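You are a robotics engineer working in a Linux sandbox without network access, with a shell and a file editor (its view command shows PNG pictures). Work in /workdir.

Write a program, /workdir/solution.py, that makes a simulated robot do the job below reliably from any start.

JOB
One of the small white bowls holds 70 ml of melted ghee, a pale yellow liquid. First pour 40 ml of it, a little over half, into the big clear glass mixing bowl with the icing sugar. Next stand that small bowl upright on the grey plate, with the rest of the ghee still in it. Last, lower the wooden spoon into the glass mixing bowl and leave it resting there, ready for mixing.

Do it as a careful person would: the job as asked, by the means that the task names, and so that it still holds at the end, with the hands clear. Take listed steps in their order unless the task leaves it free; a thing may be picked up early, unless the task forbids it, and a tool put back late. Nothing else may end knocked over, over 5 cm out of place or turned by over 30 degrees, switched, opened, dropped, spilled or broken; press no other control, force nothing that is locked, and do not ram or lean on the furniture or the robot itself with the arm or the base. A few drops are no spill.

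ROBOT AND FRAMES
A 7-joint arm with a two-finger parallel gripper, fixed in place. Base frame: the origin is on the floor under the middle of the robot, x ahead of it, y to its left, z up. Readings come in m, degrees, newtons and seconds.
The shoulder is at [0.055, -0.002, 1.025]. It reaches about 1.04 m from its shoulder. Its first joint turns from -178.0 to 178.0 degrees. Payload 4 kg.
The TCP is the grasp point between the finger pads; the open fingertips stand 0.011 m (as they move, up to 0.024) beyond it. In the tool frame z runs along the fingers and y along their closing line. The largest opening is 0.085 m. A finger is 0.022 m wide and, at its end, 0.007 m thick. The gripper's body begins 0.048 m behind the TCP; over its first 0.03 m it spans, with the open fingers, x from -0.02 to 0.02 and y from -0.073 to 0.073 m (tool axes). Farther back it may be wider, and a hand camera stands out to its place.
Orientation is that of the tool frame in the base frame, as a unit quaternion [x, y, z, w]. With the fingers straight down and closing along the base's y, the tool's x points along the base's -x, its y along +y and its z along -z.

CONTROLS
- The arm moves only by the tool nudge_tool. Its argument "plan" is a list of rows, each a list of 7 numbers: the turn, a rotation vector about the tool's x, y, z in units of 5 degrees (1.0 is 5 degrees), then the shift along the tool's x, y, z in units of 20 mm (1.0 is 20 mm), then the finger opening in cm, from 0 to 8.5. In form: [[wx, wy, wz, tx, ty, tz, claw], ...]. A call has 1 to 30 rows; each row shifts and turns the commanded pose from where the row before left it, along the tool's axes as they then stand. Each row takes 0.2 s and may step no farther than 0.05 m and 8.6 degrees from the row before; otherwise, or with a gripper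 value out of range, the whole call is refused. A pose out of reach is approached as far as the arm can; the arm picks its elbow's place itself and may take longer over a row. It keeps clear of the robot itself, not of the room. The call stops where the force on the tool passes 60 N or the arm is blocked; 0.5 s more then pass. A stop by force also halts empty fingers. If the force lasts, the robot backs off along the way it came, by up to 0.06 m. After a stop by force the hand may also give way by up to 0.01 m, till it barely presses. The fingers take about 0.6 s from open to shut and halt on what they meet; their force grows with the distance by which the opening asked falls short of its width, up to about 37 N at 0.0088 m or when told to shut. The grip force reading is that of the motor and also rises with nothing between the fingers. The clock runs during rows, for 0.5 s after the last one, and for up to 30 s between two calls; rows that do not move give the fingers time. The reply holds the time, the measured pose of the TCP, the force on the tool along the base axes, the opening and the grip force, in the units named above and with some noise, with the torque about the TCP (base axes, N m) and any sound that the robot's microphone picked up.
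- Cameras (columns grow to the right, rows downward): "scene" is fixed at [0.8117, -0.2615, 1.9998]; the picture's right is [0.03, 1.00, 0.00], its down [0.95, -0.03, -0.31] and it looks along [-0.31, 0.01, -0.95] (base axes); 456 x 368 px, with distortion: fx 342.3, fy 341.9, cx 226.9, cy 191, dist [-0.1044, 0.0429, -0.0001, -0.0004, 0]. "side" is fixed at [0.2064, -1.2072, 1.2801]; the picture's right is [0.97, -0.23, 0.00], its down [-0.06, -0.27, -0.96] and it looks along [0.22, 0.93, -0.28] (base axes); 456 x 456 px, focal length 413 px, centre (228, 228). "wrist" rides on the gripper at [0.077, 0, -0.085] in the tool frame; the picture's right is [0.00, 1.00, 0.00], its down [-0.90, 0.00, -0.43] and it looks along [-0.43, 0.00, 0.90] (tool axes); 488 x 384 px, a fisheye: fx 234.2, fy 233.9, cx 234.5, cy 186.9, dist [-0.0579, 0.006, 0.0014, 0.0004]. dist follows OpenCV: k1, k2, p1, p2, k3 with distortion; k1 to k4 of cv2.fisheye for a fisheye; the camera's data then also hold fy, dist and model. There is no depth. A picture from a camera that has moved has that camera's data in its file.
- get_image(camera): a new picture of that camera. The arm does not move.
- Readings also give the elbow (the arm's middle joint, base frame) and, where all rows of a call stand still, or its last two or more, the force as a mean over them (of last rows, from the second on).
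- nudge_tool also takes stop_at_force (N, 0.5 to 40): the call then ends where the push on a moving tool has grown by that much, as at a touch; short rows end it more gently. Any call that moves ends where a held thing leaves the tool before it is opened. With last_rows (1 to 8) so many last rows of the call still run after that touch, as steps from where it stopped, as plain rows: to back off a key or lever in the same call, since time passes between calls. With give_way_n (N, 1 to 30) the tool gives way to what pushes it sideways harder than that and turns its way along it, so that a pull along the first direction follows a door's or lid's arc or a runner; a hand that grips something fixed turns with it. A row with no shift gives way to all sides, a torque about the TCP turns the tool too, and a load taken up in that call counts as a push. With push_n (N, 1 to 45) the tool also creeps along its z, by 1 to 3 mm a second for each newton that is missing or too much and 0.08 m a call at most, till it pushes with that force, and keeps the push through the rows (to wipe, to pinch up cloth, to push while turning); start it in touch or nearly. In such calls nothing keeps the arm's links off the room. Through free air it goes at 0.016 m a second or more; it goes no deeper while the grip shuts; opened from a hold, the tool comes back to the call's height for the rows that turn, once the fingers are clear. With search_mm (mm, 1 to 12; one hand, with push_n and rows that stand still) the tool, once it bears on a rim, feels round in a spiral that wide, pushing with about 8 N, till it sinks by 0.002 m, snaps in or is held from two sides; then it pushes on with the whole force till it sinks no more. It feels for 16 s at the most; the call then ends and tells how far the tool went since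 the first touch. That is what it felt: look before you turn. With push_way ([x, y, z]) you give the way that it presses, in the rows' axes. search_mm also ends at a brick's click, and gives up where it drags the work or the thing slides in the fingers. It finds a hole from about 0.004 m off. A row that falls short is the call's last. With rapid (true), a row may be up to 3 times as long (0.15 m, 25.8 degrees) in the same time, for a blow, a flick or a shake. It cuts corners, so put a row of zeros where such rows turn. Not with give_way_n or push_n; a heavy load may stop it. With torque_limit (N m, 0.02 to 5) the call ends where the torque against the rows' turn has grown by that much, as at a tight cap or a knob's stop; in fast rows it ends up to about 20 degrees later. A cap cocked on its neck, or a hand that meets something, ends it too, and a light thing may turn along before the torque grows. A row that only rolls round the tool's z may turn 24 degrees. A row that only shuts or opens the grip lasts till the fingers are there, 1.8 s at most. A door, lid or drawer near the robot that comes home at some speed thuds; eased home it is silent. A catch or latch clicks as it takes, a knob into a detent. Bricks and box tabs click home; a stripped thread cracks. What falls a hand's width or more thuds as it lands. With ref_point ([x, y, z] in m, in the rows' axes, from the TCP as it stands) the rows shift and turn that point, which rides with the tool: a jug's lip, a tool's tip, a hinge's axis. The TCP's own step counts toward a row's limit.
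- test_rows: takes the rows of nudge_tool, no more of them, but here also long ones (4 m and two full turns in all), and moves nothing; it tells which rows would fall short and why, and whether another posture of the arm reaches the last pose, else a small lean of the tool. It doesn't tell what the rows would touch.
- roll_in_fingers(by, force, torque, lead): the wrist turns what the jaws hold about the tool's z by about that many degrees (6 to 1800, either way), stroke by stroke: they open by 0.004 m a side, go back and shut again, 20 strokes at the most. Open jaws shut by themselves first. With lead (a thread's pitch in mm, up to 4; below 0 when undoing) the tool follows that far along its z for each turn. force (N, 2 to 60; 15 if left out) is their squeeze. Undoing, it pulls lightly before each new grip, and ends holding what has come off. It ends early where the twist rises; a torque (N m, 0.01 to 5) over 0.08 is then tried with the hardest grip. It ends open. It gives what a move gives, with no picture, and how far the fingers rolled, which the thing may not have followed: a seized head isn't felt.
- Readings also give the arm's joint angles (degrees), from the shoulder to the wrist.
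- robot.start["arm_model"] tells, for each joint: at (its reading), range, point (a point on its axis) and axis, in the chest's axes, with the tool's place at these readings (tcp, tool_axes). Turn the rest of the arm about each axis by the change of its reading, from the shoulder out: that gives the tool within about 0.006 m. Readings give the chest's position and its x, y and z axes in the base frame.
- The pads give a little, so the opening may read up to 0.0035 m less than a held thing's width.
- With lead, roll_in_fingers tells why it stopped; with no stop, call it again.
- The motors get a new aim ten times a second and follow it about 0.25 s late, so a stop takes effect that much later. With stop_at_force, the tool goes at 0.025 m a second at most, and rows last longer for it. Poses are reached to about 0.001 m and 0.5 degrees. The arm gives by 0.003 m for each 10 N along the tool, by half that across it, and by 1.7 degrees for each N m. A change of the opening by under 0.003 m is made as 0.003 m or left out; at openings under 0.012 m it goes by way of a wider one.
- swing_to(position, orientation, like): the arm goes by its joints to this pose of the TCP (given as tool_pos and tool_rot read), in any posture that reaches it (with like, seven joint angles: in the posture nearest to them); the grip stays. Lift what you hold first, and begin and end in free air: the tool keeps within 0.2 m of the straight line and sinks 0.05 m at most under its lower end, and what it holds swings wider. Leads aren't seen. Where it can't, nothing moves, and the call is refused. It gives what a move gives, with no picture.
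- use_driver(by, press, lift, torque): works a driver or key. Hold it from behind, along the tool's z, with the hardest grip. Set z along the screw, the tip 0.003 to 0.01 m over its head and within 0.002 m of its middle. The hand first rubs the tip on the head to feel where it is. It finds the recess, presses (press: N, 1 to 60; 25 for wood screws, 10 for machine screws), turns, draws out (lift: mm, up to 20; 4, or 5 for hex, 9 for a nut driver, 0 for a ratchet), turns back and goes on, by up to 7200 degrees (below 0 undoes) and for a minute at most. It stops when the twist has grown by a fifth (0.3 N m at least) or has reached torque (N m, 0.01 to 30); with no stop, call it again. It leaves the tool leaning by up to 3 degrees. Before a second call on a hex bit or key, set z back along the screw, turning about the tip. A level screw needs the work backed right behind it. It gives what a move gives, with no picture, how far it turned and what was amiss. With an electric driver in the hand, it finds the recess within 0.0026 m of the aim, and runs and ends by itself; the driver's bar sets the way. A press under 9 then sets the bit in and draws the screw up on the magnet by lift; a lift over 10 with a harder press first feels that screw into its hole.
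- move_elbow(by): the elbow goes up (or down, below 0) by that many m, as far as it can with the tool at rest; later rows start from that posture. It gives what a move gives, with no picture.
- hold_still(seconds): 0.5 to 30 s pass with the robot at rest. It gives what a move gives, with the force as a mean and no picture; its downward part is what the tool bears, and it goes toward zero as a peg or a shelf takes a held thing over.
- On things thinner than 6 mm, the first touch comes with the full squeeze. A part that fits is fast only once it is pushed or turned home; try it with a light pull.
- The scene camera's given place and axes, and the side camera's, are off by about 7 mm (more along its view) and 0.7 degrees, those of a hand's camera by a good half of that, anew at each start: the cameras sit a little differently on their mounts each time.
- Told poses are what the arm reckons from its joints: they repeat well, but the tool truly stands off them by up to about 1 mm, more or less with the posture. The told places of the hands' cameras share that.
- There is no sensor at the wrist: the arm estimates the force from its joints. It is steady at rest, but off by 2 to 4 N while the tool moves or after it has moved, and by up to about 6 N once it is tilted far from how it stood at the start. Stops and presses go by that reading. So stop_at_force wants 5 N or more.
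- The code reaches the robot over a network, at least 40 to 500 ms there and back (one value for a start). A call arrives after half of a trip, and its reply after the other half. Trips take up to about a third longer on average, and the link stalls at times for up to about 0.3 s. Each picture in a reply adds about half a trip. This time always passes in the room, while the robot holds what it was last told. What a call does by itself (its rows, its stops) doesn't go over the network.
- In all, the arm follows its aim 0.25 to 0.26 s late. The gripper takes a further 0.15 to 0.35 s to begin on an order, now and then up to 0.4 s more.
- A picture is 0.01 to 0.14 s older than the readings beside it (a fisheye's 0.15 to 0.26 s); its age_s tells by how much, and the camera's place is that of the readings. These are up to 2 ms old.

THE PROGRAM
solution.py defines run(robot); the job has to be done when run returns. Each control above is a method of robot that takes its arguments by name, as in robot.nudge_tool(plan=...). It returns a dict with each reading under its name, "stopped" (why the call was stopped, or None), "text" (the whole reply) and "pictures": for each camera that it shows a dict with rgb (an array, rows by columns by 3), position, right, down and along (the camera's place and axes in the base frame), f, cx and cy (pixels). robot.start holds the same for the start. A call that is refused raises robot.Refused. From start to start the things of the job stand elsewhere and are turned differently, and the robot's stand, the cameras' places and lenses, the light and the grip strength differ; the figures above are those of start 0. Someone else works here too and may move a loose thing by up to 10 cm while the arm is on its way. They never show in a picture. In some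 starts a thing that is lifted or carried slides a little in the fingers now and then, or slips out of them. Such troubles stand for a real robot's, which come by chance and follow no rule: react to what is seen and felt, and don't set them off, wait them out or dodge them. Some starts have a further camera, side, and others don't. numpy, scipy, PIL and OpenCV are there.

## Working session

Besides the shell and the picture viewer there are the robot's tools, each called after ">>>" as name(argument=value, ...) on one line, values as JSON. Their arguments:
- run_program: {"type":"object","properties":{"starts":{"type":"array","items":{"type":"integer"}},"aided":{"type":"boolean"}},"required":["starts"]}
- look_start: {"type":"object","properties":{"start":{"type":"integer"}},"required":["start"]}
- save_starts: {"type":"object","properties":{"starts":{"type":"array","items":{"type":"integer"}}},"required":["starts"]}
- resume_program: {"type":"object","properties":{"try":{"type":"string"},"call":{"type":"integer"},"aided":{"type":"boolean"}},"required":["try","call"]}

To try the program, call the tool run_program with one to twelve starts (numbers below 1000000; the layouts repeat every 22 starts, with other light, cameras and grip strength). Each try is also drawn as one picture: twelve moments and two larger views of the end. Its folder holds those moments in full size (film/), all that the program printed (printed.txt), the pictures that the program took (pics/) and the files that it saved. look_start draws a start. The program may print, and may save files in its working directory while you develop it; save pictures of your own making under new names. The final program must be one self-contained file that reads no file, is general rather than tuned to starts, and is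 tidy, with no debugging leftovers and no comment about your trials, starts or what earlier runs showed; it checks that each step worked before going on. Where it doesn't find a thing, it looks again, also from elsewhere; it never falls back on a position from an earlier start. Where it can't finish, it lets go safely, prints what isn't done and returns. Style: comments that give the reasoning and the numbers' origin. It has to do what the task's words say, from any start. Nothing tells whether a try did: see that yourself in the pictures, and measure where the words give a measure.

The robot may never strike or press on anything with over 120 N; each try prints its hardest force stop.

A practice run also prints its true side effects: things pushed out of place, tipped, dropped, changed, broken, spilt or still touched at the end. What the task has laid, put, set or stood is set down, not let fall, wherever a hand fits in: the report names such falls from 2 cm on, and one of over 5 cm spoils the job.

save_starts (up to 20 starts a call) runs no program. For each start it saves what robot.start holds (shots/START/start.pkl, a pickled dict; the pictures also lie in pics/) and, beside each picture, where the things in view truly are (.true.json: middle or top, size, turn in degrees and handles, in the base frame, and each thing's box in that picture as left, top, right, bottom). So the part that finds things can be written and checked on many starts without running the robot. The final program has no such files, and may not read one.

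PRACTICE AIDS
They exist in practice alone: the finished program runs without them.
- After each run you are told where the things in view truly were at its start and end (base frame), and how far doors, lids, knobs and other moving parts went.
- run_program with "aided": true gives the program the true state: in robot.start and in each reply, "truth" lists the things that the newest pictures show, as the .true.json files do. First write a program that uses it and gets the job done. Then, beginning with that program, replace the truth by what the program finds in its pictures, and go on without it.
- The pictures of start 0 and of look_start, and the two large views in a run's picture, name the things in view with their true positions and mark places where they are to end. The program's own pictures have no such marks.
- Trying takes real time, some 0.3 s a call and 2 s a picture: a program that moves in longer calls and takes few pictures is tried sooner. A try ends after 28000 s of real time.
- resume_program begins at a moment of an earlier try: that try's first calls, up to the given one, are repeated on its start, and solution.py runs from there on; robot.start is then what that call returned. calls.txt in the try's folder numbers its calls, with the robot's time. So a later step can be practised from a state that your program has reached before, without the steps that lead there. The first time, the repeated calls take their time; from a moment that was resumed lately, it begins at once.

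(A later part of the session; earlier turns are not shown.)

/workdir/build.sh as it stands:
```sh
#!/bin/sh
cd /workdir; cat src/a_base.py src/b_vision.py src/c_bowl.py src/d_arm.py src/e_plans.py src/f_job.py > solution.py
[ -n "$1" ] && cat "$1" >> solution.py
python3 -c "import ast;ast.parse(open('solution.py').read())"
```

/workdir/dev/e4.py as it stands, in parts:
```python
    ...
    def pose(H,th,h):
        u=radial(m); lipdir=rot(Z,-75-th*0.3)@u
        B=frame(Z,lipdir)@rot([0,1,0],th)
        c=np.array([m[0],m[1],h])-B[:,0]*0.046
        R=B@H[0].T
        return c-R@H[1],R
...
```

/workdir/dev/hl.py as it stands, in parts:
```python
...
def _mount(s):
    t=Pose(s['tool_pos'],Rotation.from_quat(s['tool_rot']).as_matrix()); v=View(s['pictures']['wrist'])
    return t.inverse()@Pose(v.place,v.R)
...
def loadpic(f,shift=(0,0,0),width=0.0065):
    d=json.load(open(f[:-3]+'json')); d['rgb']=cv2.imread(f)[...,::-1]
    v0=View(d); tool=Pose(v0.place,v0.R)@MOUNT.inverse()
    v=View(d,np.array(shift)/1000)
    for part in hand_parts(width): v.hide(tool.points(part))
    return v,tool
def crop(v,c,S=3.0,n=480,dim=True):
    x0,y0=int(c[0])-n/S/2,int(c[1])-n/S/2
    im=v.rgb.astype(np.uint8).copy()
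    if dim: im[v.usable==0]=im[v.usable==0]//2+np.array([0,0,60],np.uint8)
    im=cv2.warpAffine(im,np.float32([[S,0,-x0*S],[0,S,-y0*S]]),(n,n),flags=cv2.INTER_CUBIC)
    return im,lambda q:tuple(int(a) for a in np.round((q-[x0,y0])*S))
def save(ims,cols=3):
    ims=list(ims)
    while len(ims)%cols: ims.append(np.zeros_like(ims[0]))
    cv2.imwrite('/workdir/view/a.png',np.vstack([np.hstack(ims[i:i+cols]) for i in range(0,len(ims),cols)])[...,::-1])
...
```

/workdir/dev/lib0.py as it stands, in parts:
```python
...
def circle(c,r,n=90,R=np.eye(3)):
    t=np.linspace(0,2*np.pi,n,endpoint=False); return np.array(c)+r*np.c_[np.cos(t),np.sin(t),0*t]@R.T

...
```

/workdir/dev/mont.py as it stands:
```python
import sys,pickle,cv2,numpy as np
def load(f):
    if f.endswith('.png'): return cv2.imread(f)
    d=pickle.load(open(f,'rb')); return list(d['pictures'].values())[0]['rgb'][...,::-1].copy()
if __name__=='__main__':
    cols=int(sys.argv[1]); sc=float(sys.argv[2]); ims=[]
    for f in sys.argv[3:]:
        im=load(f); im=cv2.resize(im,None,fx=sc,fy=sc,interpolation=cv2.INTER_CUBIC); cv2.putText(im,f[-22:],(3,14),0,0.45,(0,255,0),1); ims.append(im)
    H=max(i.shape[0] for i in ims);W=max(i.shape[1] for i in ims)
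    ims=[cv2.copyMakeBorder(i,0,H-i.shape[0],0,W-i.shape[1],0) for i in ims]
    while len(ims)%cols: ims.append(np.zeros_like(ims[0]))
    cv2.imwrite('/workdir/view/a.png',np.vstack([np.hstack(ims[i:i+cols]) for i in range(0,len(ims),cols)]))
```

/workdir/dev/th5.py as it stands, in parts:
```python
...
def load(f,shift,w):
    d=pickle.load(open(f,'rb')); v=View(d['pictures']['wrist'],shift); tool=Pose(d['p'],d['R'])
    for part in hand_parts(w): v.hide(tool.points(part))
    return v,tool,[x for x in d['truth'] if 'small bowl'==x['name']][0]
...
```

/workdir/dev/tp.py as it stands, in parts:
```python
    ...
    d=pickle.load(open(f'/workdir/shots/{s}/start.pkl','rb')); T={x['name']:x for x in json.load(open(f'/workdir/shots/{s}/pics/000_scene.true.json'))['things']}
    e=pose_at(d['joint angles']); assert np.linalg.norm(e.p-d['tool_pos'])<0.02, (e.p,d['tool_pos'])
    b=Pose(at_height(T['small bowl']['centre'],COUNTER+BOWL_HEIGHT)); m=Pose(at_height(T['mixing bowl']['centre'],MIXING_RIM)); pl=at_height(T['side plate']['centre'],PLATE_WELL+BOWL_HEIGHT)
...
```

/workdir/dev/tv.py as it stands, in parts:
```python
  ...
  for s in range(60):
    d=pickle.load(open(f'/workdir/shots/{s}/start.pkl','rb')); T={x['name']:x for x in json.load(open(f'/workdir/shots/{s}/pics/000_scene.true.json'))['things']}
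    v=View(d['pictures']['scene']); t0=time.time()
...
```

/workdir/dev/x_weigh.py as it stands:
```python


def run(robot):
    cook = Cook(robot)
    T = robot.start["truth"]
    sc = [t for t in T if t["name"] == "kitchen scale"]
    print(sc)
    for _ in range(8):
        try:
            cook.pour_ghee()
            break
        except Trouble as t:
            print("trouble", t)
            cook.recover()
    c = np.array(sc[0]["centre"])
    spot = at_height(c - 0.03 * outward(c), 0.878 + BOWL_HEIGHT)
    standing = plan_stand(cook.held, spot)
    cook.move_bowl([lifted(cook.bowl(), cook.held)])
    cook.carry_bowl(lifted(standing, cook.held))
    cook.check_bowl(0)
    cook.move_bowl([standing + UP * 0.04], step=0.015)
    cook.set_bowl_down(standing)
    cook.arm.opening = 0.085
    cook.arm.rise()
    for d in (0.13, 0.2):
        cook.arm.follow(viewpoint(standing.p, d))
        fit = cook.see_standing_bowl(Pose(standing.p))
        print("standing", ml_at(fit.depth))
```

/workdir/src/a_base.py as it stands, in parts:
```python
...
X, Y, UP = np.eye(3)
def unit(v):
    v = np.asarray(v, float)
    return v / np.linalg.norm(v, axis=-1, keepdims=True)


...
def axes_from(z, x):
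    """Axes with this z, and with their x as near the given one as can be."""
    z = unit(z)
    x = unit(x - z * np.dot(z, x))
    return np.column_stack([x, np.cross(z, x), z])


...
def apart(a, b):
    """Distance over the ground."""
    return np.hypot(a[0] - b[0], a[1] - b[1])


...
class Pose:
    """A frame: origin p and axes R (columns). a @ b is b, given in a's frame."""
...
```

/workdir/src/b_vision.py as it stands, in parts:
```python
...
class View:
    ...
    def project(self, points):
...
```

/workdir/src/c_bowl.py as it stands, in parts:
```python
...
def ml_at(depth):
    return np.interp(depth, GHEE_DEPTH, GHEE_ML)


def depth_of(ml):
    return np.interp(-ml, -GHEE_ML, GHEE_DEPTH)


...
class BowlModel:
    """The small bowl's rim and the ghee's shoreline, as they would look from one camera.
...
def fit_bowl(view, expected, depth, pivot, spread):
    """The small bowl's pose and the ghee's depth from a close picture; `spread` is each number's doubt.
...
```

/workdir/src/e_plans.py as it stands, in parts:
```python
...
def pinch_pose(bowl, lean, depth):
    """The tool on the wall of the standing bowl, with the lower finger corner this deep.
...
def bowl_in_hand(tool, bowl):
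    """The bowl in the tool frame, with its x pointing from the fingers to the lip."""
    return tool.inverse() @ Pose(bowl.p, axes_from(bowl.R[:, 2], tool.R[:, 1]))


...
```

```bash
cd /workdir && ls shots/0 shots/0/pics; python3 - <<'E'
import json,glob
for s in range(22):
    out=[]
    for f in glob.glob(f'/workdir/shots/{s}/pics/*.true.json'):
        t=json.load(open(f)); t=t if isinstance(t,list) else t.get('things',t)
        out+=[(f.split('/')[-1][4:9],x['centre'],x.get('yaw')) for x in t if 'scale' in x['name']]
    print(s,out)
print([x['name'] for x in t])
E
grep -h scale runs/00[78]*/printed.txt | cut -c1-150
```

```text
shots/0:
pics
start.pkl

shots/0/pics:
000_scene.json
000_scene.png
000_scene.true.json
000_side.json
000_side.png
000_side.true.json
000_wrist.json
000_wrist.png
000_wrist.true.json
0 []
1 []
2 []
3 []
4 []
5 []
6 []
7 []
8 []
9 []
10 []
11 []
12 []
13 []
14 []
15 []
16 []
17 []
18 []
19 []
20 []
21 []
['small bowl', 'mixing bowl', 'side plate', 'wooden spoon', 'dish of chopped pistachios', 'pestle']
    sc=np.array(T['kitchen scale']['centre']); print(T['kitchen scale'])
KeyError: 'kitchen scale'
{'name': 'kitchen scale', 'centre': [0.92, 0.2, 0.869], 'size': [0.17, 0.22, 0.018], 'yaw': -90.0, 'tilt': 0, 'foot_top_z': [0.86, 0.878]}
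    sc=np.array(T['kitchen scale']['centre']); print(T['kitchen scale'])
KeyError: 'kitchen scale'
```

```bash
cd /workdir && python3 - <<'E'
import pickle
d={}
for s,y in ((0,.25),(9,.2),(11,.2),(1,.15),(2,.15),(16,.15)):
    st=pickle.load(open(f'shots/{s}/start.pkl','rb')); d[s]=(st['tool_pos'],y); print(s,st['tool_pos'],st['joint angles'])
import json
d={}
for s,y in ((0,.25),(9,.2),(11,.2),(1,.15),(2,.15),(16,.15)):
    t=json.load(open(f'shots/{s}/pics/000_scene.true.json')); t=t if isinstance(t,list) else t.get('things',t)
    d[tuple([x['centre'][:2] for x in t if x['name']=='mixing bowl'][0])]=y
p='dev/x_weigh.py'; s=open(p).read()
s=s.replace('''    sc = [t for t in T if t["name"] == "kitchen scale"]
    print(sc)
''',f'''    D = {d}
    m = [t for t in T if t["name"] == "mixing bowl"][0]["centre"]
    sc = [dict(centre=[0.92, D[min(D, key=lambda k: apart(k, m))], 0.87])]
''')
open(p,'w').write(s)
E
./build.sh dev/x_weigh.py
```

```text
0 [0.1344, -0.3509, 1.1848] [-66.1, 6.4, 14.4, 74.3, -1.6, 99.5, -99.9]
9 [0.3703, -0.072, 1.185] [-2.4, 0.7, 11.3, 80.3, -0.2, 98.9, -166.4]
11 [0.2061, -0.3141, 1.1847] [-44.3, 4.6, 23.8, 76.5, -1.9, 99.3, -112.6]
1 [0.3741, -0.0435, 1.1847] [99.8, -25.3, 71.0, 81.8, 24.8, 105.4, 156.3]
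2 [0.3704, -0.0668, 1.2189] [3.5, 1.8, 16.7, 72.9, -0.5, 105.7, -166.8]
16 [0.3062, -0.2172, 1.2158] [-22.9, 2.9, 20.4, 72.4, -1.1, 104.8, -136.9]
```

>>> run_program(starts=[0,1,2,9,11,16], aided=true)

```text
start 0: the program crashed; ended at 76 s after 42 calls; force stops 0; side effects: ghee bowl is still touched; picture: runs/011_start0/film.png
truly, at the start (base frame, m): small bowl middle [0.826, -0.154, 0.888], turned 180.0 degrees; mixing bowl middle [0.587, -0.394, 0.919], turned -175.0 degrees; side plate middle [0.295, -0.051, 0.87], turned -19.0 degrees; wooden spoon middle [0.257, -0.504, 0.868], turned -76.0 degrees
truly, at the end (base frame, m): small bowl middle [0.615, -0.347, 1.034], turned 134.0 degrees; mixing bowl middle [0.587, -0.394, 0.919], turned -175.0 degrees; side plate middle [0.295, -0.051, 0.87], turned -19.0 degrees; wooden spoon middle [0.257, -0.504, 0.868], turned -76.0 degrees; place mat middle [0.71, -0.366, 0.861], its own corners [[0.47, -0.2, 0.862], [0.47, -0.532, 0.862], [0.95, -0.533, 0.862], [0.95, -0.2, 0.862]], 100% lying open; pinch bowl middle [0.613, -0.161, 0.881], turned -90.0 degrees; fluted ramekin middle [0.687, -0.13, 0.879], turned -90.0 degrees; spatula middle [0.58, -0.635, 0.864], turned -8.0 degrees; dish of chopped pistachios middle [0.55, 0.05, 0.875], turned -90.0 degrees; ramekin of semolina middle [0.67, 0.06, 0.883], turned -90.0 degrees; teaspoon middle [0.59, -0.695, 0.867], turned -5.0 degrees; ramekin of gram flour middle [0.79, 0.07, 0.883], turned -90.0 degrees
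truly, parts that move: kitchen scale tare button slides from 0 (shut) to 2 (open) mm: -0 at the start, -0 to -0 on the way, -0 at the end
#examine shift [3.5197749  1.42043225 0.64199743] ml [np.float64(69.24898993661121), np.float64(70.85448306238337)]
#loose 0.78 0.80
#bowl overlap 22.0 tilt 2.3 ml 73.9 score 0.78 w 0.006 [-1.6 43.2 14. ]
#loose 0.75 0.75
#bowl overlap 21.4 tilt 0.1 ml 72.9 score 0.75 w 0.006 [-1.7 43.2 14.6]
#loose 0.73 0.73
#bowl overlap 21.8 tilt 0.1 ml 74.3 score 0.73 w 0.006 [-1.7 43.2 14.2]
#bowl overlap 20.6 tilt 0.5 ml 64.5 score 1.00 w 0.006 [-1.1 43.2 15.8]
#bowl overlap 20.0 tilt 4.5 ml 69.7 score 1.00 w 0.0056 [ 0.3 43.2 16.2]
#bowl overlap 19.9 tilt 0.1 ml 69.8 score 1.00 w 0.0056 [ 0.4 43.2 16.3]
#bowl overlap 19.6 tilt 0.5 ml 36.7 score 0.98 w 0.0056 [ 0.4 43.2 16.7]
#tilt 47.8 aim 36.7 after 36.9 abs 36.7 keep 30.1
#bowl overlap 19.8 tilt 0.3 ml 29.6 score 1.00 w 0.0056 [ 0.4 43.2 16.4]
#tilt 50.6 aim 30.1 after 29.8 abs 29.6 keep 30.1
Poured about 40 ml of ghee; 30 ml are left.
Traceback (most recent call last):
  File "solution.py", line 1260, in run
    cook.carry_bowl(lifted(standing, cook.held))
                    ~~~~~~^^^^^^^^^^^^^^^^^^^^^
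  File "solution.py", line 729, in lifted
    return drawn_in(Pose(at_height(bowl.p, CARRY_HEIGHT), bowl.R) @ held.inverse()) @ held
                                   ^^^^^^
AttributeError: 'NoneType' object has no attribute 'p'

start 1: the program ran to its end; ended at 98 s after 56 calls; force stops 0; side effects: none; picture: runs/011_start1/film.png
truly, at the start (base frame, m): small bowl middle [0.798, -0.245, 0.888], turned 67.0 degrees; mixing bowl middle [0.746, -0.475, 0.919], turned 88.0 degrees; side plate middle [0.312, -0.204, 0.87], turned 106.0 degrees; wooden spoon middle [0.411, -0.516, 0.869], turned 163.0 degrees; dish of chopped pistachios middle [0.55, -0.05, 0.875], turned -90.0 degrees; pestle middle [0.53, 0.15, 0.879], turned -82.0 degrees; ramekin of semolina middle [0.67, -0.04, 0.883], turned -90.0 degrees; pinch bowl middle [0.613, -0.261, 0.881], turned -90.0 degrees
truly, at the end (base frame, m): small bowl middle [0.891, 0.145, 0.906], turned 91.0 degrees; mixing bowl middle [0.746, -0.475, 0.919], turned 88.0 degrees; side plate middle [0.312, -0.204, 0.87], turned 106.0 degrees; wooden spoon middle [0.411, -0.516, 0.869], turned 163.0 degrees; mortar middle [0.69, 0.15, 0.905], turned -90.0 degrees; kitchen scale tare button middle [0.834, 0.095, 0.879], slid to -0.0 (shut 0.0, open 0.002); kitchen scale middle [0.92, 0.15, 0.869], turned -90.0 degrees; ramekin of gram flour middle [0.79, -0.03, 0.883], turned -90.0 degrees; ramekin of semolina middle [0.67, -0.04, 0.883], turned -90.0 degrees; bowl of flour middle [0.95, -0.02, 0.894], turned -90.0 degrees; pestle middle [0.53, 0.15, 0.879], turned -82.0 degrees; dish of chopped pistachios middle [0.55, -0.05, 0.875], turned -90.0 degrees; fluted ramekin middle [0.687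, -0.23, 0.879], turned -90.0 degrees; clean bowl middle [0.995, -0.185, 0.894], turned -90.0 degrees; ginger jar middle [0.985, 0.105, 1.48], turned -96.0 degrees; fennel jar middle [0.993, 0.185, 1.48], turned -84.0 degrees
truly, parts that move: kitchen scale tare button slides from 0 (shut) to 2 (open) mm: -0 at the start, -0 to -0 on the way, -0 at the end; utensil drawer slides from 0 (shut) to 340 (open) mm: 0 at the start, 0 to 0 on the way, 0 at the end
#examine shift [ 2.43356833 -0.491501   -2.46174683] ml [np.float64(69.07856430523174), np.float64(71.07731363477576)]
#bowl overlap 23.4 tilt 0.3 ml 67.2 score 0.93 w 0.0068 [-0.7 43.2 13.8]
#bowl overlap 23.5 tilt 0.8 ml 66.3 score 0.94 w 0.0068 [-0.9 43.2 13.5]
#bowl overlap 24.0 tilt 0.5 ml 71.9 score 0.80 w 0.0065 [-0.7 43.2 13. ]
#bowl overlap 23.9 tilt 0.3 ml 68.5 score 0.98 w 0.0065 [ 0.1 43.2 13.6]
#bowl overlap 22.9 tilt 1.1 ml 67.3 score 0.98 w 0.0065 [-0.1 43.2 14.7]
#bowl overlap 23.0 tilt 0.2 ml 37.3 score 0.98 w 0.0068 [ 0.1 43.2 14.7]
#tilt 47.7 aim 36.7 after 39.7 abs 37.3 keep 30.1
#bowl overlap 23.0 tilt 0.4 ml 28.6 score 0.96 w 0.0068 [ 0.  43.2 14.7]
#tilt 51.7 aim 30.1 after 30.8 abs 28.6 keep 30.1
Poured about 39 ml of ghee; 31 ml are left.
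#bowl overlap 24.7 tilt 1.7 ml 22.0 score 1.00 w 0.0068 [ 0.  43.2 12.5]
#bowl overlap 23.1 tilt 0.1 ml 32.6 score 1.00 w 0.0068 [-1.2 43.2 13.7]
#bowl overlap 24.3 tilt 1.0 ml 19.5 score 0.94 w 0.0068 [-2.2 43.2 11.7]
#loose 0.69 0.55
#bowl overlap 26.2 tilt 0.4 ml 31.6 score 0.69 w 0.0068 [-0.8 43.2 10.3]
#set down True gap 2.8
standing 31.926921510297404
standing 33.505057565619055

start 2: the program ran to its end; ended at 106 s after 58 calls; force stops 0; side effects: none; picture: runs/011_start2/film.png
truly, at the start (base frame, m): small bowl middle [0.803, -0.169, 0.888], turned 108.0 degrees; mixing bowl middle [0.663, -0.5, 0.919], turned -12.0 degrees; side plate middle [0.326, -0.144, 0.87], turned 89.0 degrees; wooden spoon middle [0.306, -0.521, 0.868], turned -138.0 degrees; dish of chopped pistachios middle [0.55, -0.05, 0.875], turned -90.0 degrees; pestle middle [0.53, 0.15, 0.879], turned -82.0 degrees
truly, at the end (base frame, m): small bowl middle [0.894, 0.147, 0.906], turned 123.0 degrees; mixing bowl middle [0.663, -0.5, 0.919], turned -12.0 degrees; side plate middle [0.326, -0.144, 0.87], turned 89.0 degrees; wooden spoon middle [0.306, -0.521, 0.868], turned -138.0 degrees; mortar middle [0.69, 0.15, 0.905], turned -90.0 degrees; kitchen scale tare button middle [0.834, 0.095, 0.879], slid to -0.0 (shut 0.0, open 0.002); kitchen scale middle [0.92, 0.15, 0.869], turned -90.0 degrees; ramekin of gram flour middle [0.79, -0.03, 0.883], turned -90.0 degrees; ramekin of semolina middle [0.67, -0.04, 0.883], turned -90.0 degrees; bowl of flour middle [0.95, -0.02, 0.894], turned -90.0 degrees; pestle middle [0.53, 0.15, 0.879], turned -82.0 degrees; dish of chopped pistachios middle [0.55, -0.05, 0.875], turned -90.0 degrees;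 ginger jar middle [0.985, 0.105, 1.48], turned -96.0 degrees; fluted ramekin middle [0.687, -0.23, 0.879], turned -90.0 degrees; clean bowl middle [0.995, -0.185, 0.894], turned -90.0 degrees; fennel jar middle [0.993, 0.185, 1.48], turned -84.0 degrees
truly, parts that move: kitchen scale tare button slides from 0 (shut) to 2 (open) mm: -0 at the start, -0 to -0 on the way, -0 at the end
#examine shift [ 0.70783121 -0.63369601  2.36149663] ml [np.float64(69.2531537195595), np.float64(71.49943351563525)]
#bowl overlap 21.4 tilt 0.8 ml 59.0 score 0.94 w 0.0065 [-2.6 43.2 14.8]
#bowl overlap 23.4 tilt 1.1 ml 68.6 score 0.92 w 0.0065 [-1.7 43.2 12.9]
#bowl overlap 22.6 tilt 0.6 ml 65.3 score 0.99 w 0.0065 [-1.8 43.2 13.8]
#bowl overlap 22.7 tilt 0.3 ml 80.8 score 1.00 w 0.0065 [-1.6 43.2 13.9]
#bowl overlap 22.2 tilt 0.2 ml 68.3 score 0.97 w 0.0065 [-1.  43.2 14.6]
#bowl overlap 22.2 tilt 0.6 ml 69.5 score 0.96 w 0.0065 [-1.1 43.2 14.6]
#bowl overlap 22.5 tilt 0.4 ml 38.5 score 0.96 w 0.0065 [-1.2 43.2 14.2]
#tilt 47.6 aim 37.0 after 39.2 abs 38.5 keep 30.4
#bowl overlap 22.3 tilt 0.1 ml 29.7 score 0.97 w 0.0065 [-0.8 43.2 14.6]
#tilt 51.2 aim 30.4 after 30.4 abs 29.7 keep 30.4
Poured about 40 ml of ghee; 30 ml are left.
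#bowl overlap 23.7 tilt 0.2 ml 30.3 score 0.90 w 0.0065 [-1.  43.2 12.9]
#bowl overlap 23.4 tilt 0.2 ml 29.2 score 0.90 w 0.0065 [-1.5 43.2 13. ]
#bowl overlap 22.8 tilt 1.7 ml 22.9 score 0.97 w 0.0065 [-2.6 43.2 13.1]
#loose 0.77 0.56
#bowl overlap 23.5 tilt 2.6 ml 31.0 score 0.77 w 0.0065 [-2.1 43.2 12.6]
#set down True gap -0.1
standing 32.32321399633118
standing 32.57813700591431

start 9: the program ran to its end; ended at 114 s after 64 calls; force stops 0; side effects: none; picture: runs/011_start9/film.png
truly, at the start (base frame, m): small bowl middle [0.799, -0.165, 0.888], turned -78.0 degrees; mixing bowl middle [0.757, -0.452, 0.919], turned 95.0 degrees; side plate middle [0.299, -0.159, 0.87], turned -148.0 degrees; wooden spoon middle [0.406, -0.538, 0.868], turned 89.0 degrees; dish of chopped pistachios middle [0.55, 0.0, 0.875], turned -90.0 degrees; pinch bowl middle [0.613, -0.211, 0.881], turned -90.0 degrees; pestle middle [0.53, 0.2, 0.879], turned -82.0 degrees; ramekin of semolina middle [0.67, 0.01, 0.883], turned -90.0 degrees
truly, at the end (base frame, m): small bowl middle [0.89, 0.188, 0.906], turned -46.0 degrees; mixing bowl middle [0.757, -0.452, 0.919], turned 95.0 degrees; side plate middle [0.299, -0.159, 0.87], turned -148.0 degrees; wooden spoon middle [0.406, -0.538, 0.868], turned 89.0 degrees; mortar middle [0.69, 0.2, 0.905], turned -90.0 degrees; kitchen scale tare button middle [0.834, 0.145, 0.879], slid to -0.0 (shut 0.0, open 0.002); ramekin of gram flour middle [0.79, 0.02, 0.883], turned -90.0 degrees; kitchen scale middle [0.92, 0.2, 0.869], turned -90.0 degrees; ramekin of semolina middle [0.67, 0.01, 0.883], turned -90.0 degrees; bowl of flour middle [0.95, 0.03, 0.894], turned -90.0 degrees; pestle middle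 [0.53, 0.2, 0.879], turned -82.0 degrees; dish of chopped pistachios middle [0.55, 0.0, 0.875], turned -90.0 degrees; fluted ramekin middle [0.687, -0.18, 0.879], turned -90.0 degrees; clean bowl middle [0.995, -0.135, 0.894], turned -90.0 degrees
truly, parts that move: kitchen scale tare button slides from 0 (shut) to 2 (open) mm: -0 at the start, -0 to -0 on the way, -0 at the end
#examine shift [ 0.10474777 -2.65608961 -1.85501383] ml [np.float64(68.07146453672227), np.float64(72.21748856094455)]
#bowl overlap 20.6 tilt 0.7 ml 64.9 score 1.00 w 0.0067 [-1.9 43.2 16.9]
#bowl overlap 20.2 tilt 0.5 ml 71.0 score 0.97 w 0.0067 [-2.3 43.2 17.1]
#bowl overlap 20.1 tilt 0.8 ml 66.9 score 0.92 w 0.0067 [-2.6 43.2 17. ]
#bowl overlap 18.0 tilt 0.4 ml 64.2 score 1.00 w 0.0065 [-2.6 43.2 19.7]
#bowl overlap 17.1 tilt 0.3 ml 66.7 score 0.97 w 0.0065 [-3.3 43.2 20.4]
#bowl overlap 17.7 tilt 0.9 ml 65.7 score 0.98 w 0.0065 [-2.8 43.2 20. ]
#bowl overlap 16.7 tilt 3.9 ml 36.8 score 0.98 w 0.0056 [-2.2 43.2 21.3]
#bowl overlap 16.6 tilt 0.4 ml 36.8 score 0.96 w 0.0056 [-2.4 43.2 21.3]
#tilt 47.7 aim 36.8 after 40.6 abs 36.8 keep 30.1
#bowl overlap 15.5 tilt 4.5 ml 26.8 score 0.97 w 0.0053 [-1.9 43.2 22.3]
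#bowl overlap 15.0 tilt 0.6 ml 27.2 score 0.97 w 0.0053 [-2.3 43.2 22.5]
#tilt 52.0 aim 30.1 after 30.8 abs 27.2 keep 30.1
Poured about 39 ml of ghee; 31 ml are left.
#bowl overlap 14.6 tilt 1.1 ml 20.2 score 1.00 w 0.0048 [-1.6 43.2 23.2]
#bowl overlap 15.8 tilt 1.7 ml 29.1 score 0.94 w 0.0048 [-1.7 43.2 21.6]
#loose 0.79 0.76
#bowl overlap 16.2 tilt 0.4 ml 30.9 score 0.79 w 0.0048 [-2.  43.2 20.9]
#loose 0.46 0.54
#bowl overlap 21.5 tilt 2.3 ml 21.7 score 0.54 w 0.0048 [-0.6 42.7 17.1]
#set down True gap 2.7
standing 31.36821129673463
standing 32.4438158967169

start 11: the program crashed; ended at 78 s after 40 calls; force stops 0; side effects: ghee bowl is still touched; picture: runs/011_start11/film.png
truly, at the start (base frame, m): small bowl middle [0.832, -0.128, 0.888], turned -177.0 degrees; mixing bowl middle [0.588, -0.431, 0.919], turned -92.0 degrees; side plate middle [0.351, -0.057, 0.87], turned 1.0 degrees; wooden spoon middle [0.318, -0.347, 0.868], turned 114.0 degrees
truly, at the end (base frame, m): small bowl middle [0.619, -0.376, 1.034], turned 127.0 degrees; mixing bowl middle [0.588, -0.431, 0.919], turned -92.0 degrees; side plate middle [0.351, -0.057, 0.87], turned 1.0 degrees; wooden spoon middle [0.318, -0.347, 0.868], turned 114.0 degrees; pinch bowl middle [0.613, -0.211, 0.881], turned -90.0 degrees; place mat middle [0.71, -0.416, 0.861], its own corners [[0.47, -0.249, 0.862], [0.47, -0.582, 0.862], [0.95, -0.583, 0.862], [0.95, -0.25, 0.862]], 100% lying open; fluted ramekin middle [0.687, -0.18, 0.879], turned -90.0 degrees; ramekin of semolina middle [0.67, 0.01, 0.883], turned -90.0 degrees; dish of chopped pistachios middle [0.55, 0.0, 0.875], turned -90.0 degrees; spatula middle [0.58, -0.685, 0.864], turned -8.0 degrees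; ramekin of gram flour middle [0.79, 0.02, 0.883], turned -90.0 degrees; utensil drawer middle [0.413, -0.14, 0.742], slid to 0.0 (shut 0.0, open 0.34); clean bowl middle [0.995, -0.135, 0.894], turned -90.0 degrees
truly, parts that move: kitchen scale tare button slides from 0 (shut) to 2 (open) mm: -0 at the start, -0 to -0 on the way, -0 at the end; utensil drawer slides from 0 (shut) to 340 (open) mm: 0 at the start, 0 to 0 on the way, 0 at the end
#examine shift [ 5.73907414  4.45079496 -2.71889596] ml [np.float64(68.79610497597905), np.float64(71.15154274143326)]
#loose 0.78 0.78
#bowl overlap 23.2 tilt 2.3 ml 73.3 score 0.78 w 0.0056 [-0.2 43.2 13.1]
#bowl overlap 21.0 tilt 1.4 ml 66.1 score 0.98 w 0.0056 [-1.3 43.2 15.3]
#bowl overlap 20.2 tilt 1.0 ml 62.3 score 1.00 w 0.0056 [-1.8 43.2 15.9]
#bowl overlap 19.5 tilt 2.1 ml 64.5 score 1.00 w 0.0052 [-2.  43.2 16.4]
#bowl overlap 19.3 tilt 1.3 ml 68.1 score 1.00 w 0.0052 [-2.5 43.2 16.4]
#bowl overlap 19.2 tilt 0.2 ml 68.2 score 1.00 w 0.0052 [-2.6 43.2 16.5]
#bowl overlap 19.3 tilt 0.2 ml 34.9 score 1.00 w 0.0052 [-2.1 43.2 16.5]
#tilt 47.8 aim 36.6 after 36.3 abs 34.9 keep 30.0
#bowl overlap 18.1 tilt 1.8 ml 28.9 score 0.99 w 0.0052 [-2.8 43.2 17.4]
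#tilt 50.4 aim 30.0 after 30.4 abs 28.9 keep 30.0
Poured about 40 ml of ghee; 30 ml are left.
Traceback (most recent call last):
  File "solution.py", line 1260, in run
    cook.carry_bowl(lifted(standing, cook.held))
                    ~~~~~~^^^^^^^^^^^^^^^^^^^^^
  File "solution.py", line 729, in lifted
    return drawn_in(Pose(at_height(bowl.p, CARRY_HEIGHT), bowl.R) @ held.inverse()) @ held
                                   ^^^^^^
AttributeError: 'NoneType' object has no attribute 'p'

start 16: the program crashed; ended at 107 s after 63 calls; force stops 0; side effects: ghee bowl is still touched; picture: runs/011_start16/film.png
truly, at the start (base frame, m): small bowl middle [0.78, -0.255, 0.888], turned -90.0 degrees; mixing bowl middle [0.639, -0.472, 0.919], turned 180.0 degrees; side plate middle [0.322, -0.219, 0.87], turned 153.0 degrees; wooden spoon middle [0.288, -0.651, 0.868], turned -116.0 degrees
truly, at the end (base frame, m): small bowl middle [0.632, -0.397, 1.034], turned -159.0 degrees; mixing bowl middle [0.639, -0.472, 0.919], turned 180.0 degrees; side plate middle [0.322, -0.219, 0.87], turned 153.0 degrees; wooden spoon middle [0.288, -0.651, 0.868], turned -116.0 degrees; pinch bowl middle [0.613, -0.261, 0.881], turned -90.0 degrees; fluted ramekin middle [0.687, -0.23, 0.879], turned -90.0 degrees; place mat middle [0.71, -0.466, 0.861], its own corners [[0.47, -0.3, 0.862], [0.47, -0.632, 0.862], [0.95, -0.633, 0.862], [0.95, -0.3, 0.862]], 100% lying open; ramekin of semolina middle [0.67, -0.04, 0.883], turned -90.0 degrees; dish of chopped pistachios middle [0.55, -0.05, 0.875], turned -90.0 degrees; ramekin of gram flour middle [0.79, -0.03, 0.883], turned -90.0 degrees; clean bowl middle [0.995, -0.185, 0.894], turned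 -90.0 degrees; spatula middle [0.58, -0.735, 0.864], turned -8.0 degrees
truly, parts that move: kitchen scale tare button slides from 0 (shut) to 2 (open) mm: -0 at the start, -0 to -0 on the way, -0 at the end
#examine shift [-0.72812105  4.10606439 -1.76794471] ml [np.float64(70.53963707647776), np.float64(72.38977329566156)]
#bowl overlap 18.4 tilt 0.4 ml 16.4 score 1.00 w 0.008 [-3.1 43.2 17.6]
#bowl overlap 16.7 tilt 2.2 ml 66.9 score 0.92 w 0.0048 [-3.7 43.2 19. ]
#bowl overlap 10.3 tilt 3.6 ml 66.6 score 0.99 w 0.0048 [-5.2 43.2 25. ]
trouble the bowl is sliding out of the fingers
#set down False gap -5.7
#examine shift [ 0.30097613  5.01146029 -0.65092691] ml [np.float64(68.7806988727221), np.float64(71.67043208765301)]
#bowl overlap 19.1 tilt 0.4 ml 72.2 score 0.83 w 0.0064 [-3.7 43.2 16.5]
#bowl overlap 16.7 tilt 2.7 ml 71.7 score 0.96 w 0.0061 [-3.7 43.2 18.9]
#bowl overlap 16.6 tilt 0.2 ml 70.1 score 0.94 w 0.0061 [-4.2 43.2 18.8]
#bowl overlap 17.5 tilt 1.8 ml 72.8 score 0.82 w 0.0061 [-3.7 43.2 17.8]
#bowl overlap 18.0 tilt 1.1 ml 72.0 score 0.99 w 0.0061 [-3.2 43.2 17.4]
#bowl overlap 18.3 tilt 0.4 ml 38.7 score 0.98 w 0.0061 [-2.6 43.2 17.2]
#tilt 47.3 aim 37.9 after 37.3 abs 38.7 keep 31.5
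#bowl overlap 18.1 tilt 0.3 ml 33.7 score 0.95 w 0.0061 [-3.1 43.2 17.3]
#tilt 49.7 aim 31.5 after 32.4 abs 33.7 keep 31.5
Poured about 39 ml of ghee; 32 ml are left.
Traceback (most recent call last):
  File "solution.py", line 1260, in run
    cook.carry_bowl(lifted(standing, cook.held))
                    ~~~~~~^^^^^^^^^^^^^^^^^^^^^
  File "solution.py", line 729, in lifted
    return drawn_in(Pose(at_height(bowl.p, CARRY_HEIGHT), bowl.R) @ held.inverse()) @ held
                                   ^^^^^^
AttributeError: 'NoneType' object has no attribute 'p'
```

```bash
cd /workdir && python3 dev/mont.py 3 1.0 $(for s in 1 2 9; do ls runs/011_start$s/pics/*wrist.png | tail -2 | head -1; done) $(for s in 1 2 9; do ls runs/011_start$s/pics/*wrist.png | tail -1; done); ls runs/011_start16/pics | grep wrist.png | tr '\n' ' '
```

```text
000_wrist.png 003_wrist.png 005_wrist.png 008_wrist.png 010_wrist.png 013_wrist.png 015_wrist.png 019_wrist.png 021_wrist.png 024_wrist.png 035_wrist.png 038_wrist.png 040_wrist.png 043_wrist.png 045_wrist.png 049_wrist.png 051_wrist.png 053_wrist.png 056_wrist.png 060_wrist.png 069_wrist.png 079_wrist.png 
```

View /workdir/view/a.png

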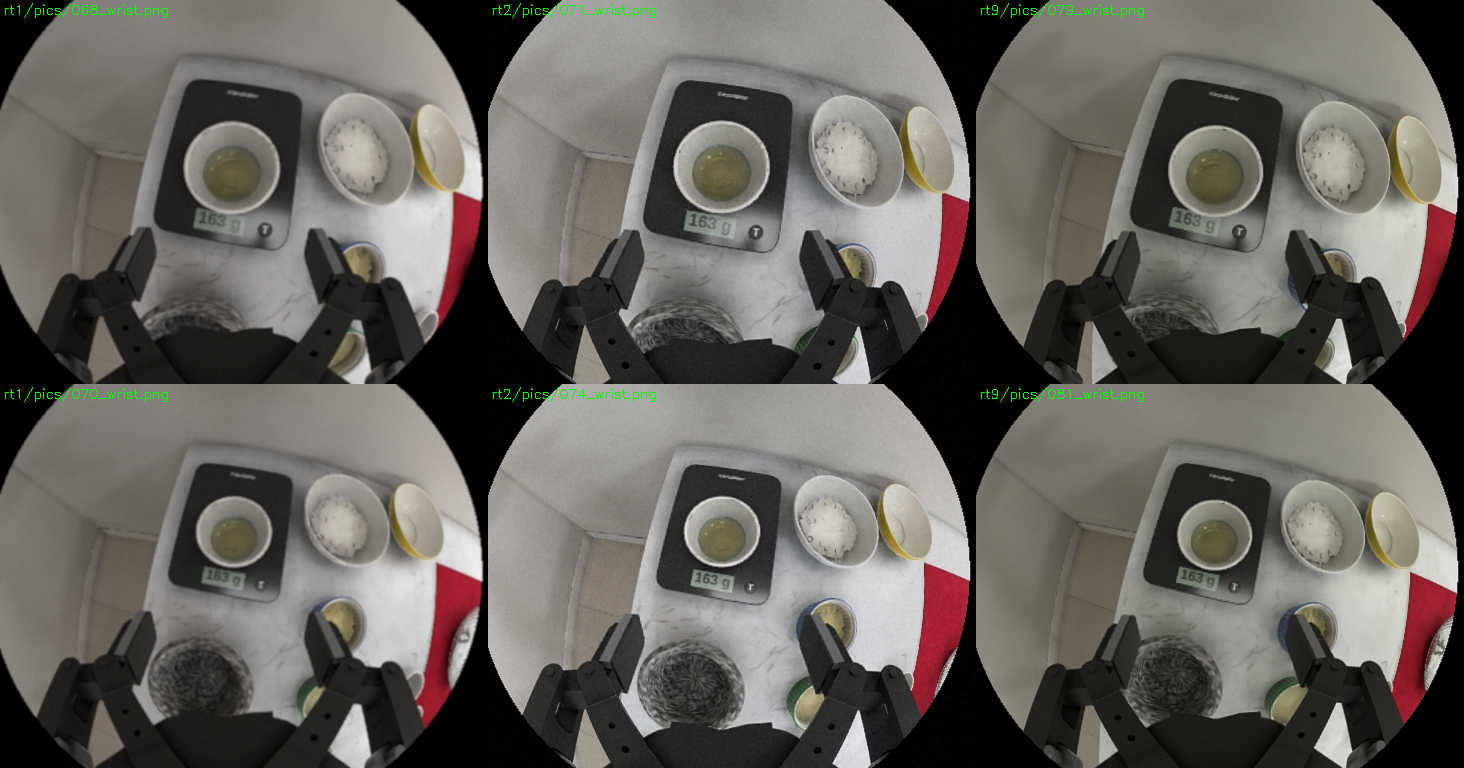

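```bash
cd /workdir && python3 dev/mont.py 3 1.0 runs/011_start16/pics/0{15,19,21,24,45,49}_wrist.png; cat runs/011_start16/calls.txt | head -30
```

```text
1 9.3 s swing_to
2 9.4 s get_image
3 12.0 s swing_to
4 12.1 s get_image
5 14.3 s nudge_tool
6 14.4 s get_image
7 18.2 s nudge_tool
8 18.3 s get_image
9 21.5 s nudge_tool
10 21.6 s get_image
11 24.1 s nudge_tool
12 24.2 s get_image
13 25.6 s nudge_tool
14 26.6 s nudge_tool
15 26.7 s get_image
16 28.6 s nudge_tool
17 28.7 s get_image
18 31.9 s nudge_tool
19 32.0 s get_image
20 35.2 s nudge_tool
21 36.7 s nudge_tool
22 38.7 s nudge_tool
23 40.0 s nudge_tool
24 40.8 s nudge_tool
25 42.6 s nudge_tool
26 44.2 s nudge_tool
27 47.2 s swing_to
28 47.3 s get_image
29 49.5 s nudge_tool
30 49.6 s get_image
```

View /workdir/view/a.png

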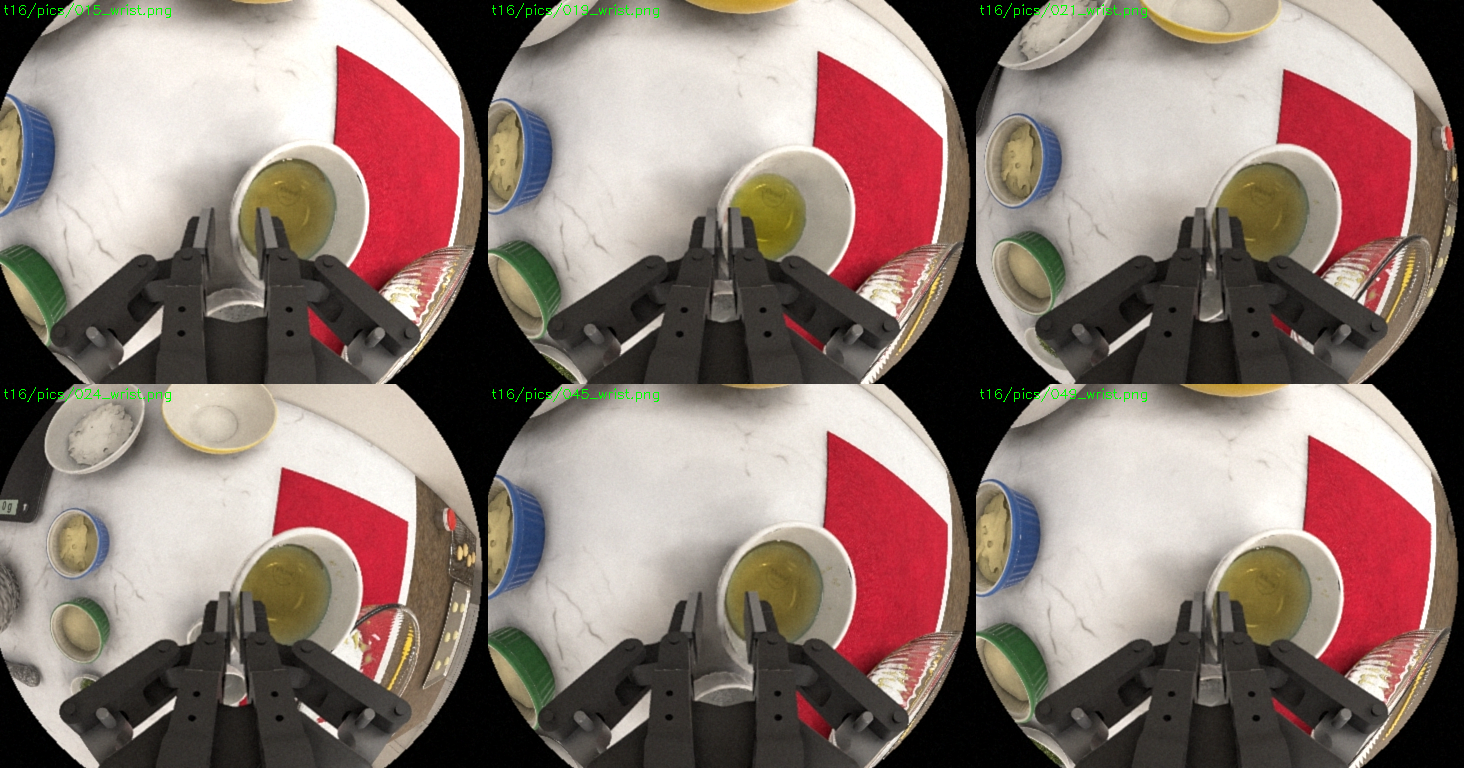

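```bash
cd /workdir && ls runs/011_start9/pics | grep wrist.png | tr '\n' ' '; ls runs/011_start0/pics | grep wrist.png | tr '\n' ' '; cat > dev/th6.py <<'E'
exec(open('/workdir/dev/hl.py').read())
ims=[]
P=[0.004, 0, 0.005, 0, 5.0, 0, 0.004]
for run,shift,n,ml,hp in (('011_start9',(0.1,-2.66,-1.86),73,30,(-2,21)),('011_start9',(0.1,-2.66,-1.86),71,30,(-2,21)),('011_start9',(0.1,-2.66,-1.86),69,30,(-2,21)),('011_start0',(3.5,1.4,0.64),21,70,(-1.6,14)),('011_start0',(3.5,1.4,0.64),23,70,(-1.6,14)),('011_start1',(2.43,-.49,-2.46),62,30,(0,14))):
    fs=sorted(glob.glob(f'runs/{run}/pics/*wrist.png')); f=min(fs,key=lambda f:abs(int(f.split('/')[-1][:3])-n))
    v,tool=loadpic(f,shift)
    b=Pose([0.8,0,0.9155]); held=bowl_in_hand(pinch_pose(b,22,0.0236),b); 
    hz=tool.R.T@UP; hz[1]=0; held=Pose([hp[0]/1000,0.0432,hp[1]/1000],axes_from(unit(hz)*np.cos(np.radians(13))+Y*np.sin(np.radians(13)),Y))
    r=fit_bowl(v,tool@held,depth_of(ml),tool,P); print(f,r.score,ml_at(r.depth),bowl_in_hand(tool,r.pose).p*1000)
    im,px=crop(v,v.project(r.pose.p)+[0,-10],2.7)
    m=BowlModel(v,r.pose,r.depth,tool); z=np.zeros((1,7))
    for pts in (m.rim,m.shore):
        for q in v.project(pts(z)[0])[::2]: cv2.circle(im,px(q),1,(0,255,0),-1)
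    ims.append(im)
save(ims)
E
python3 dev/th6.py
```

```text
000_wrist.png 003_wrist.png 005_wrist.png 008_wrist.png 010_wrist.png 013_wrist.png 016_wrist.png 019_wrist.png 021_wrist.png 024_wrist.png 027_wrist.png 031_wrist.png 041_wrist.png 044_wrist.png 054_wrist.png 057_wrist.png 061_wrist.png 064_wrist.png 066_wrist.png 069_wrist.png 079_wrist.png 081_wrist.png 000_wrist.png 003_wrist.png 005_wrist.png 008_wrist.png 010_wrist.png 013_wrist.png 015_wrist.png 019_wrist.png 021_wrist.png 024_wrist.png 026_wrist.png 030_wrist.png 034_wrist.png 043_wrist.png 053_wrist.png runs/011_start9/pics/069_wrist.png 0.4518298688142196 23.952303050215875 [-3.4 43.2 18.9]
runs/011_start9/pics/069_wrist.png 0.4518298688142196 23.952303050215875 [-3.4 43.2 18.9]
runs/011_start9/pics/069_wrist.png 0.4518298688142196 23.952303050215875 [-3.4 43.2 18.9]
runs/011_start0/pics/021_wrist.png 0.8088803542287726 71.07262125123576 [-1.5 43.2 15.7]
runs/011_start0/pics/024_wrist.png 0.7573053460372122 72.80417086809712 [-1.5 43.2 15.7]
runs/011_start1/pics/058_wrist.png 0.7287189649498981 28.73175045928054 [-2.  43.2 12.9]
```

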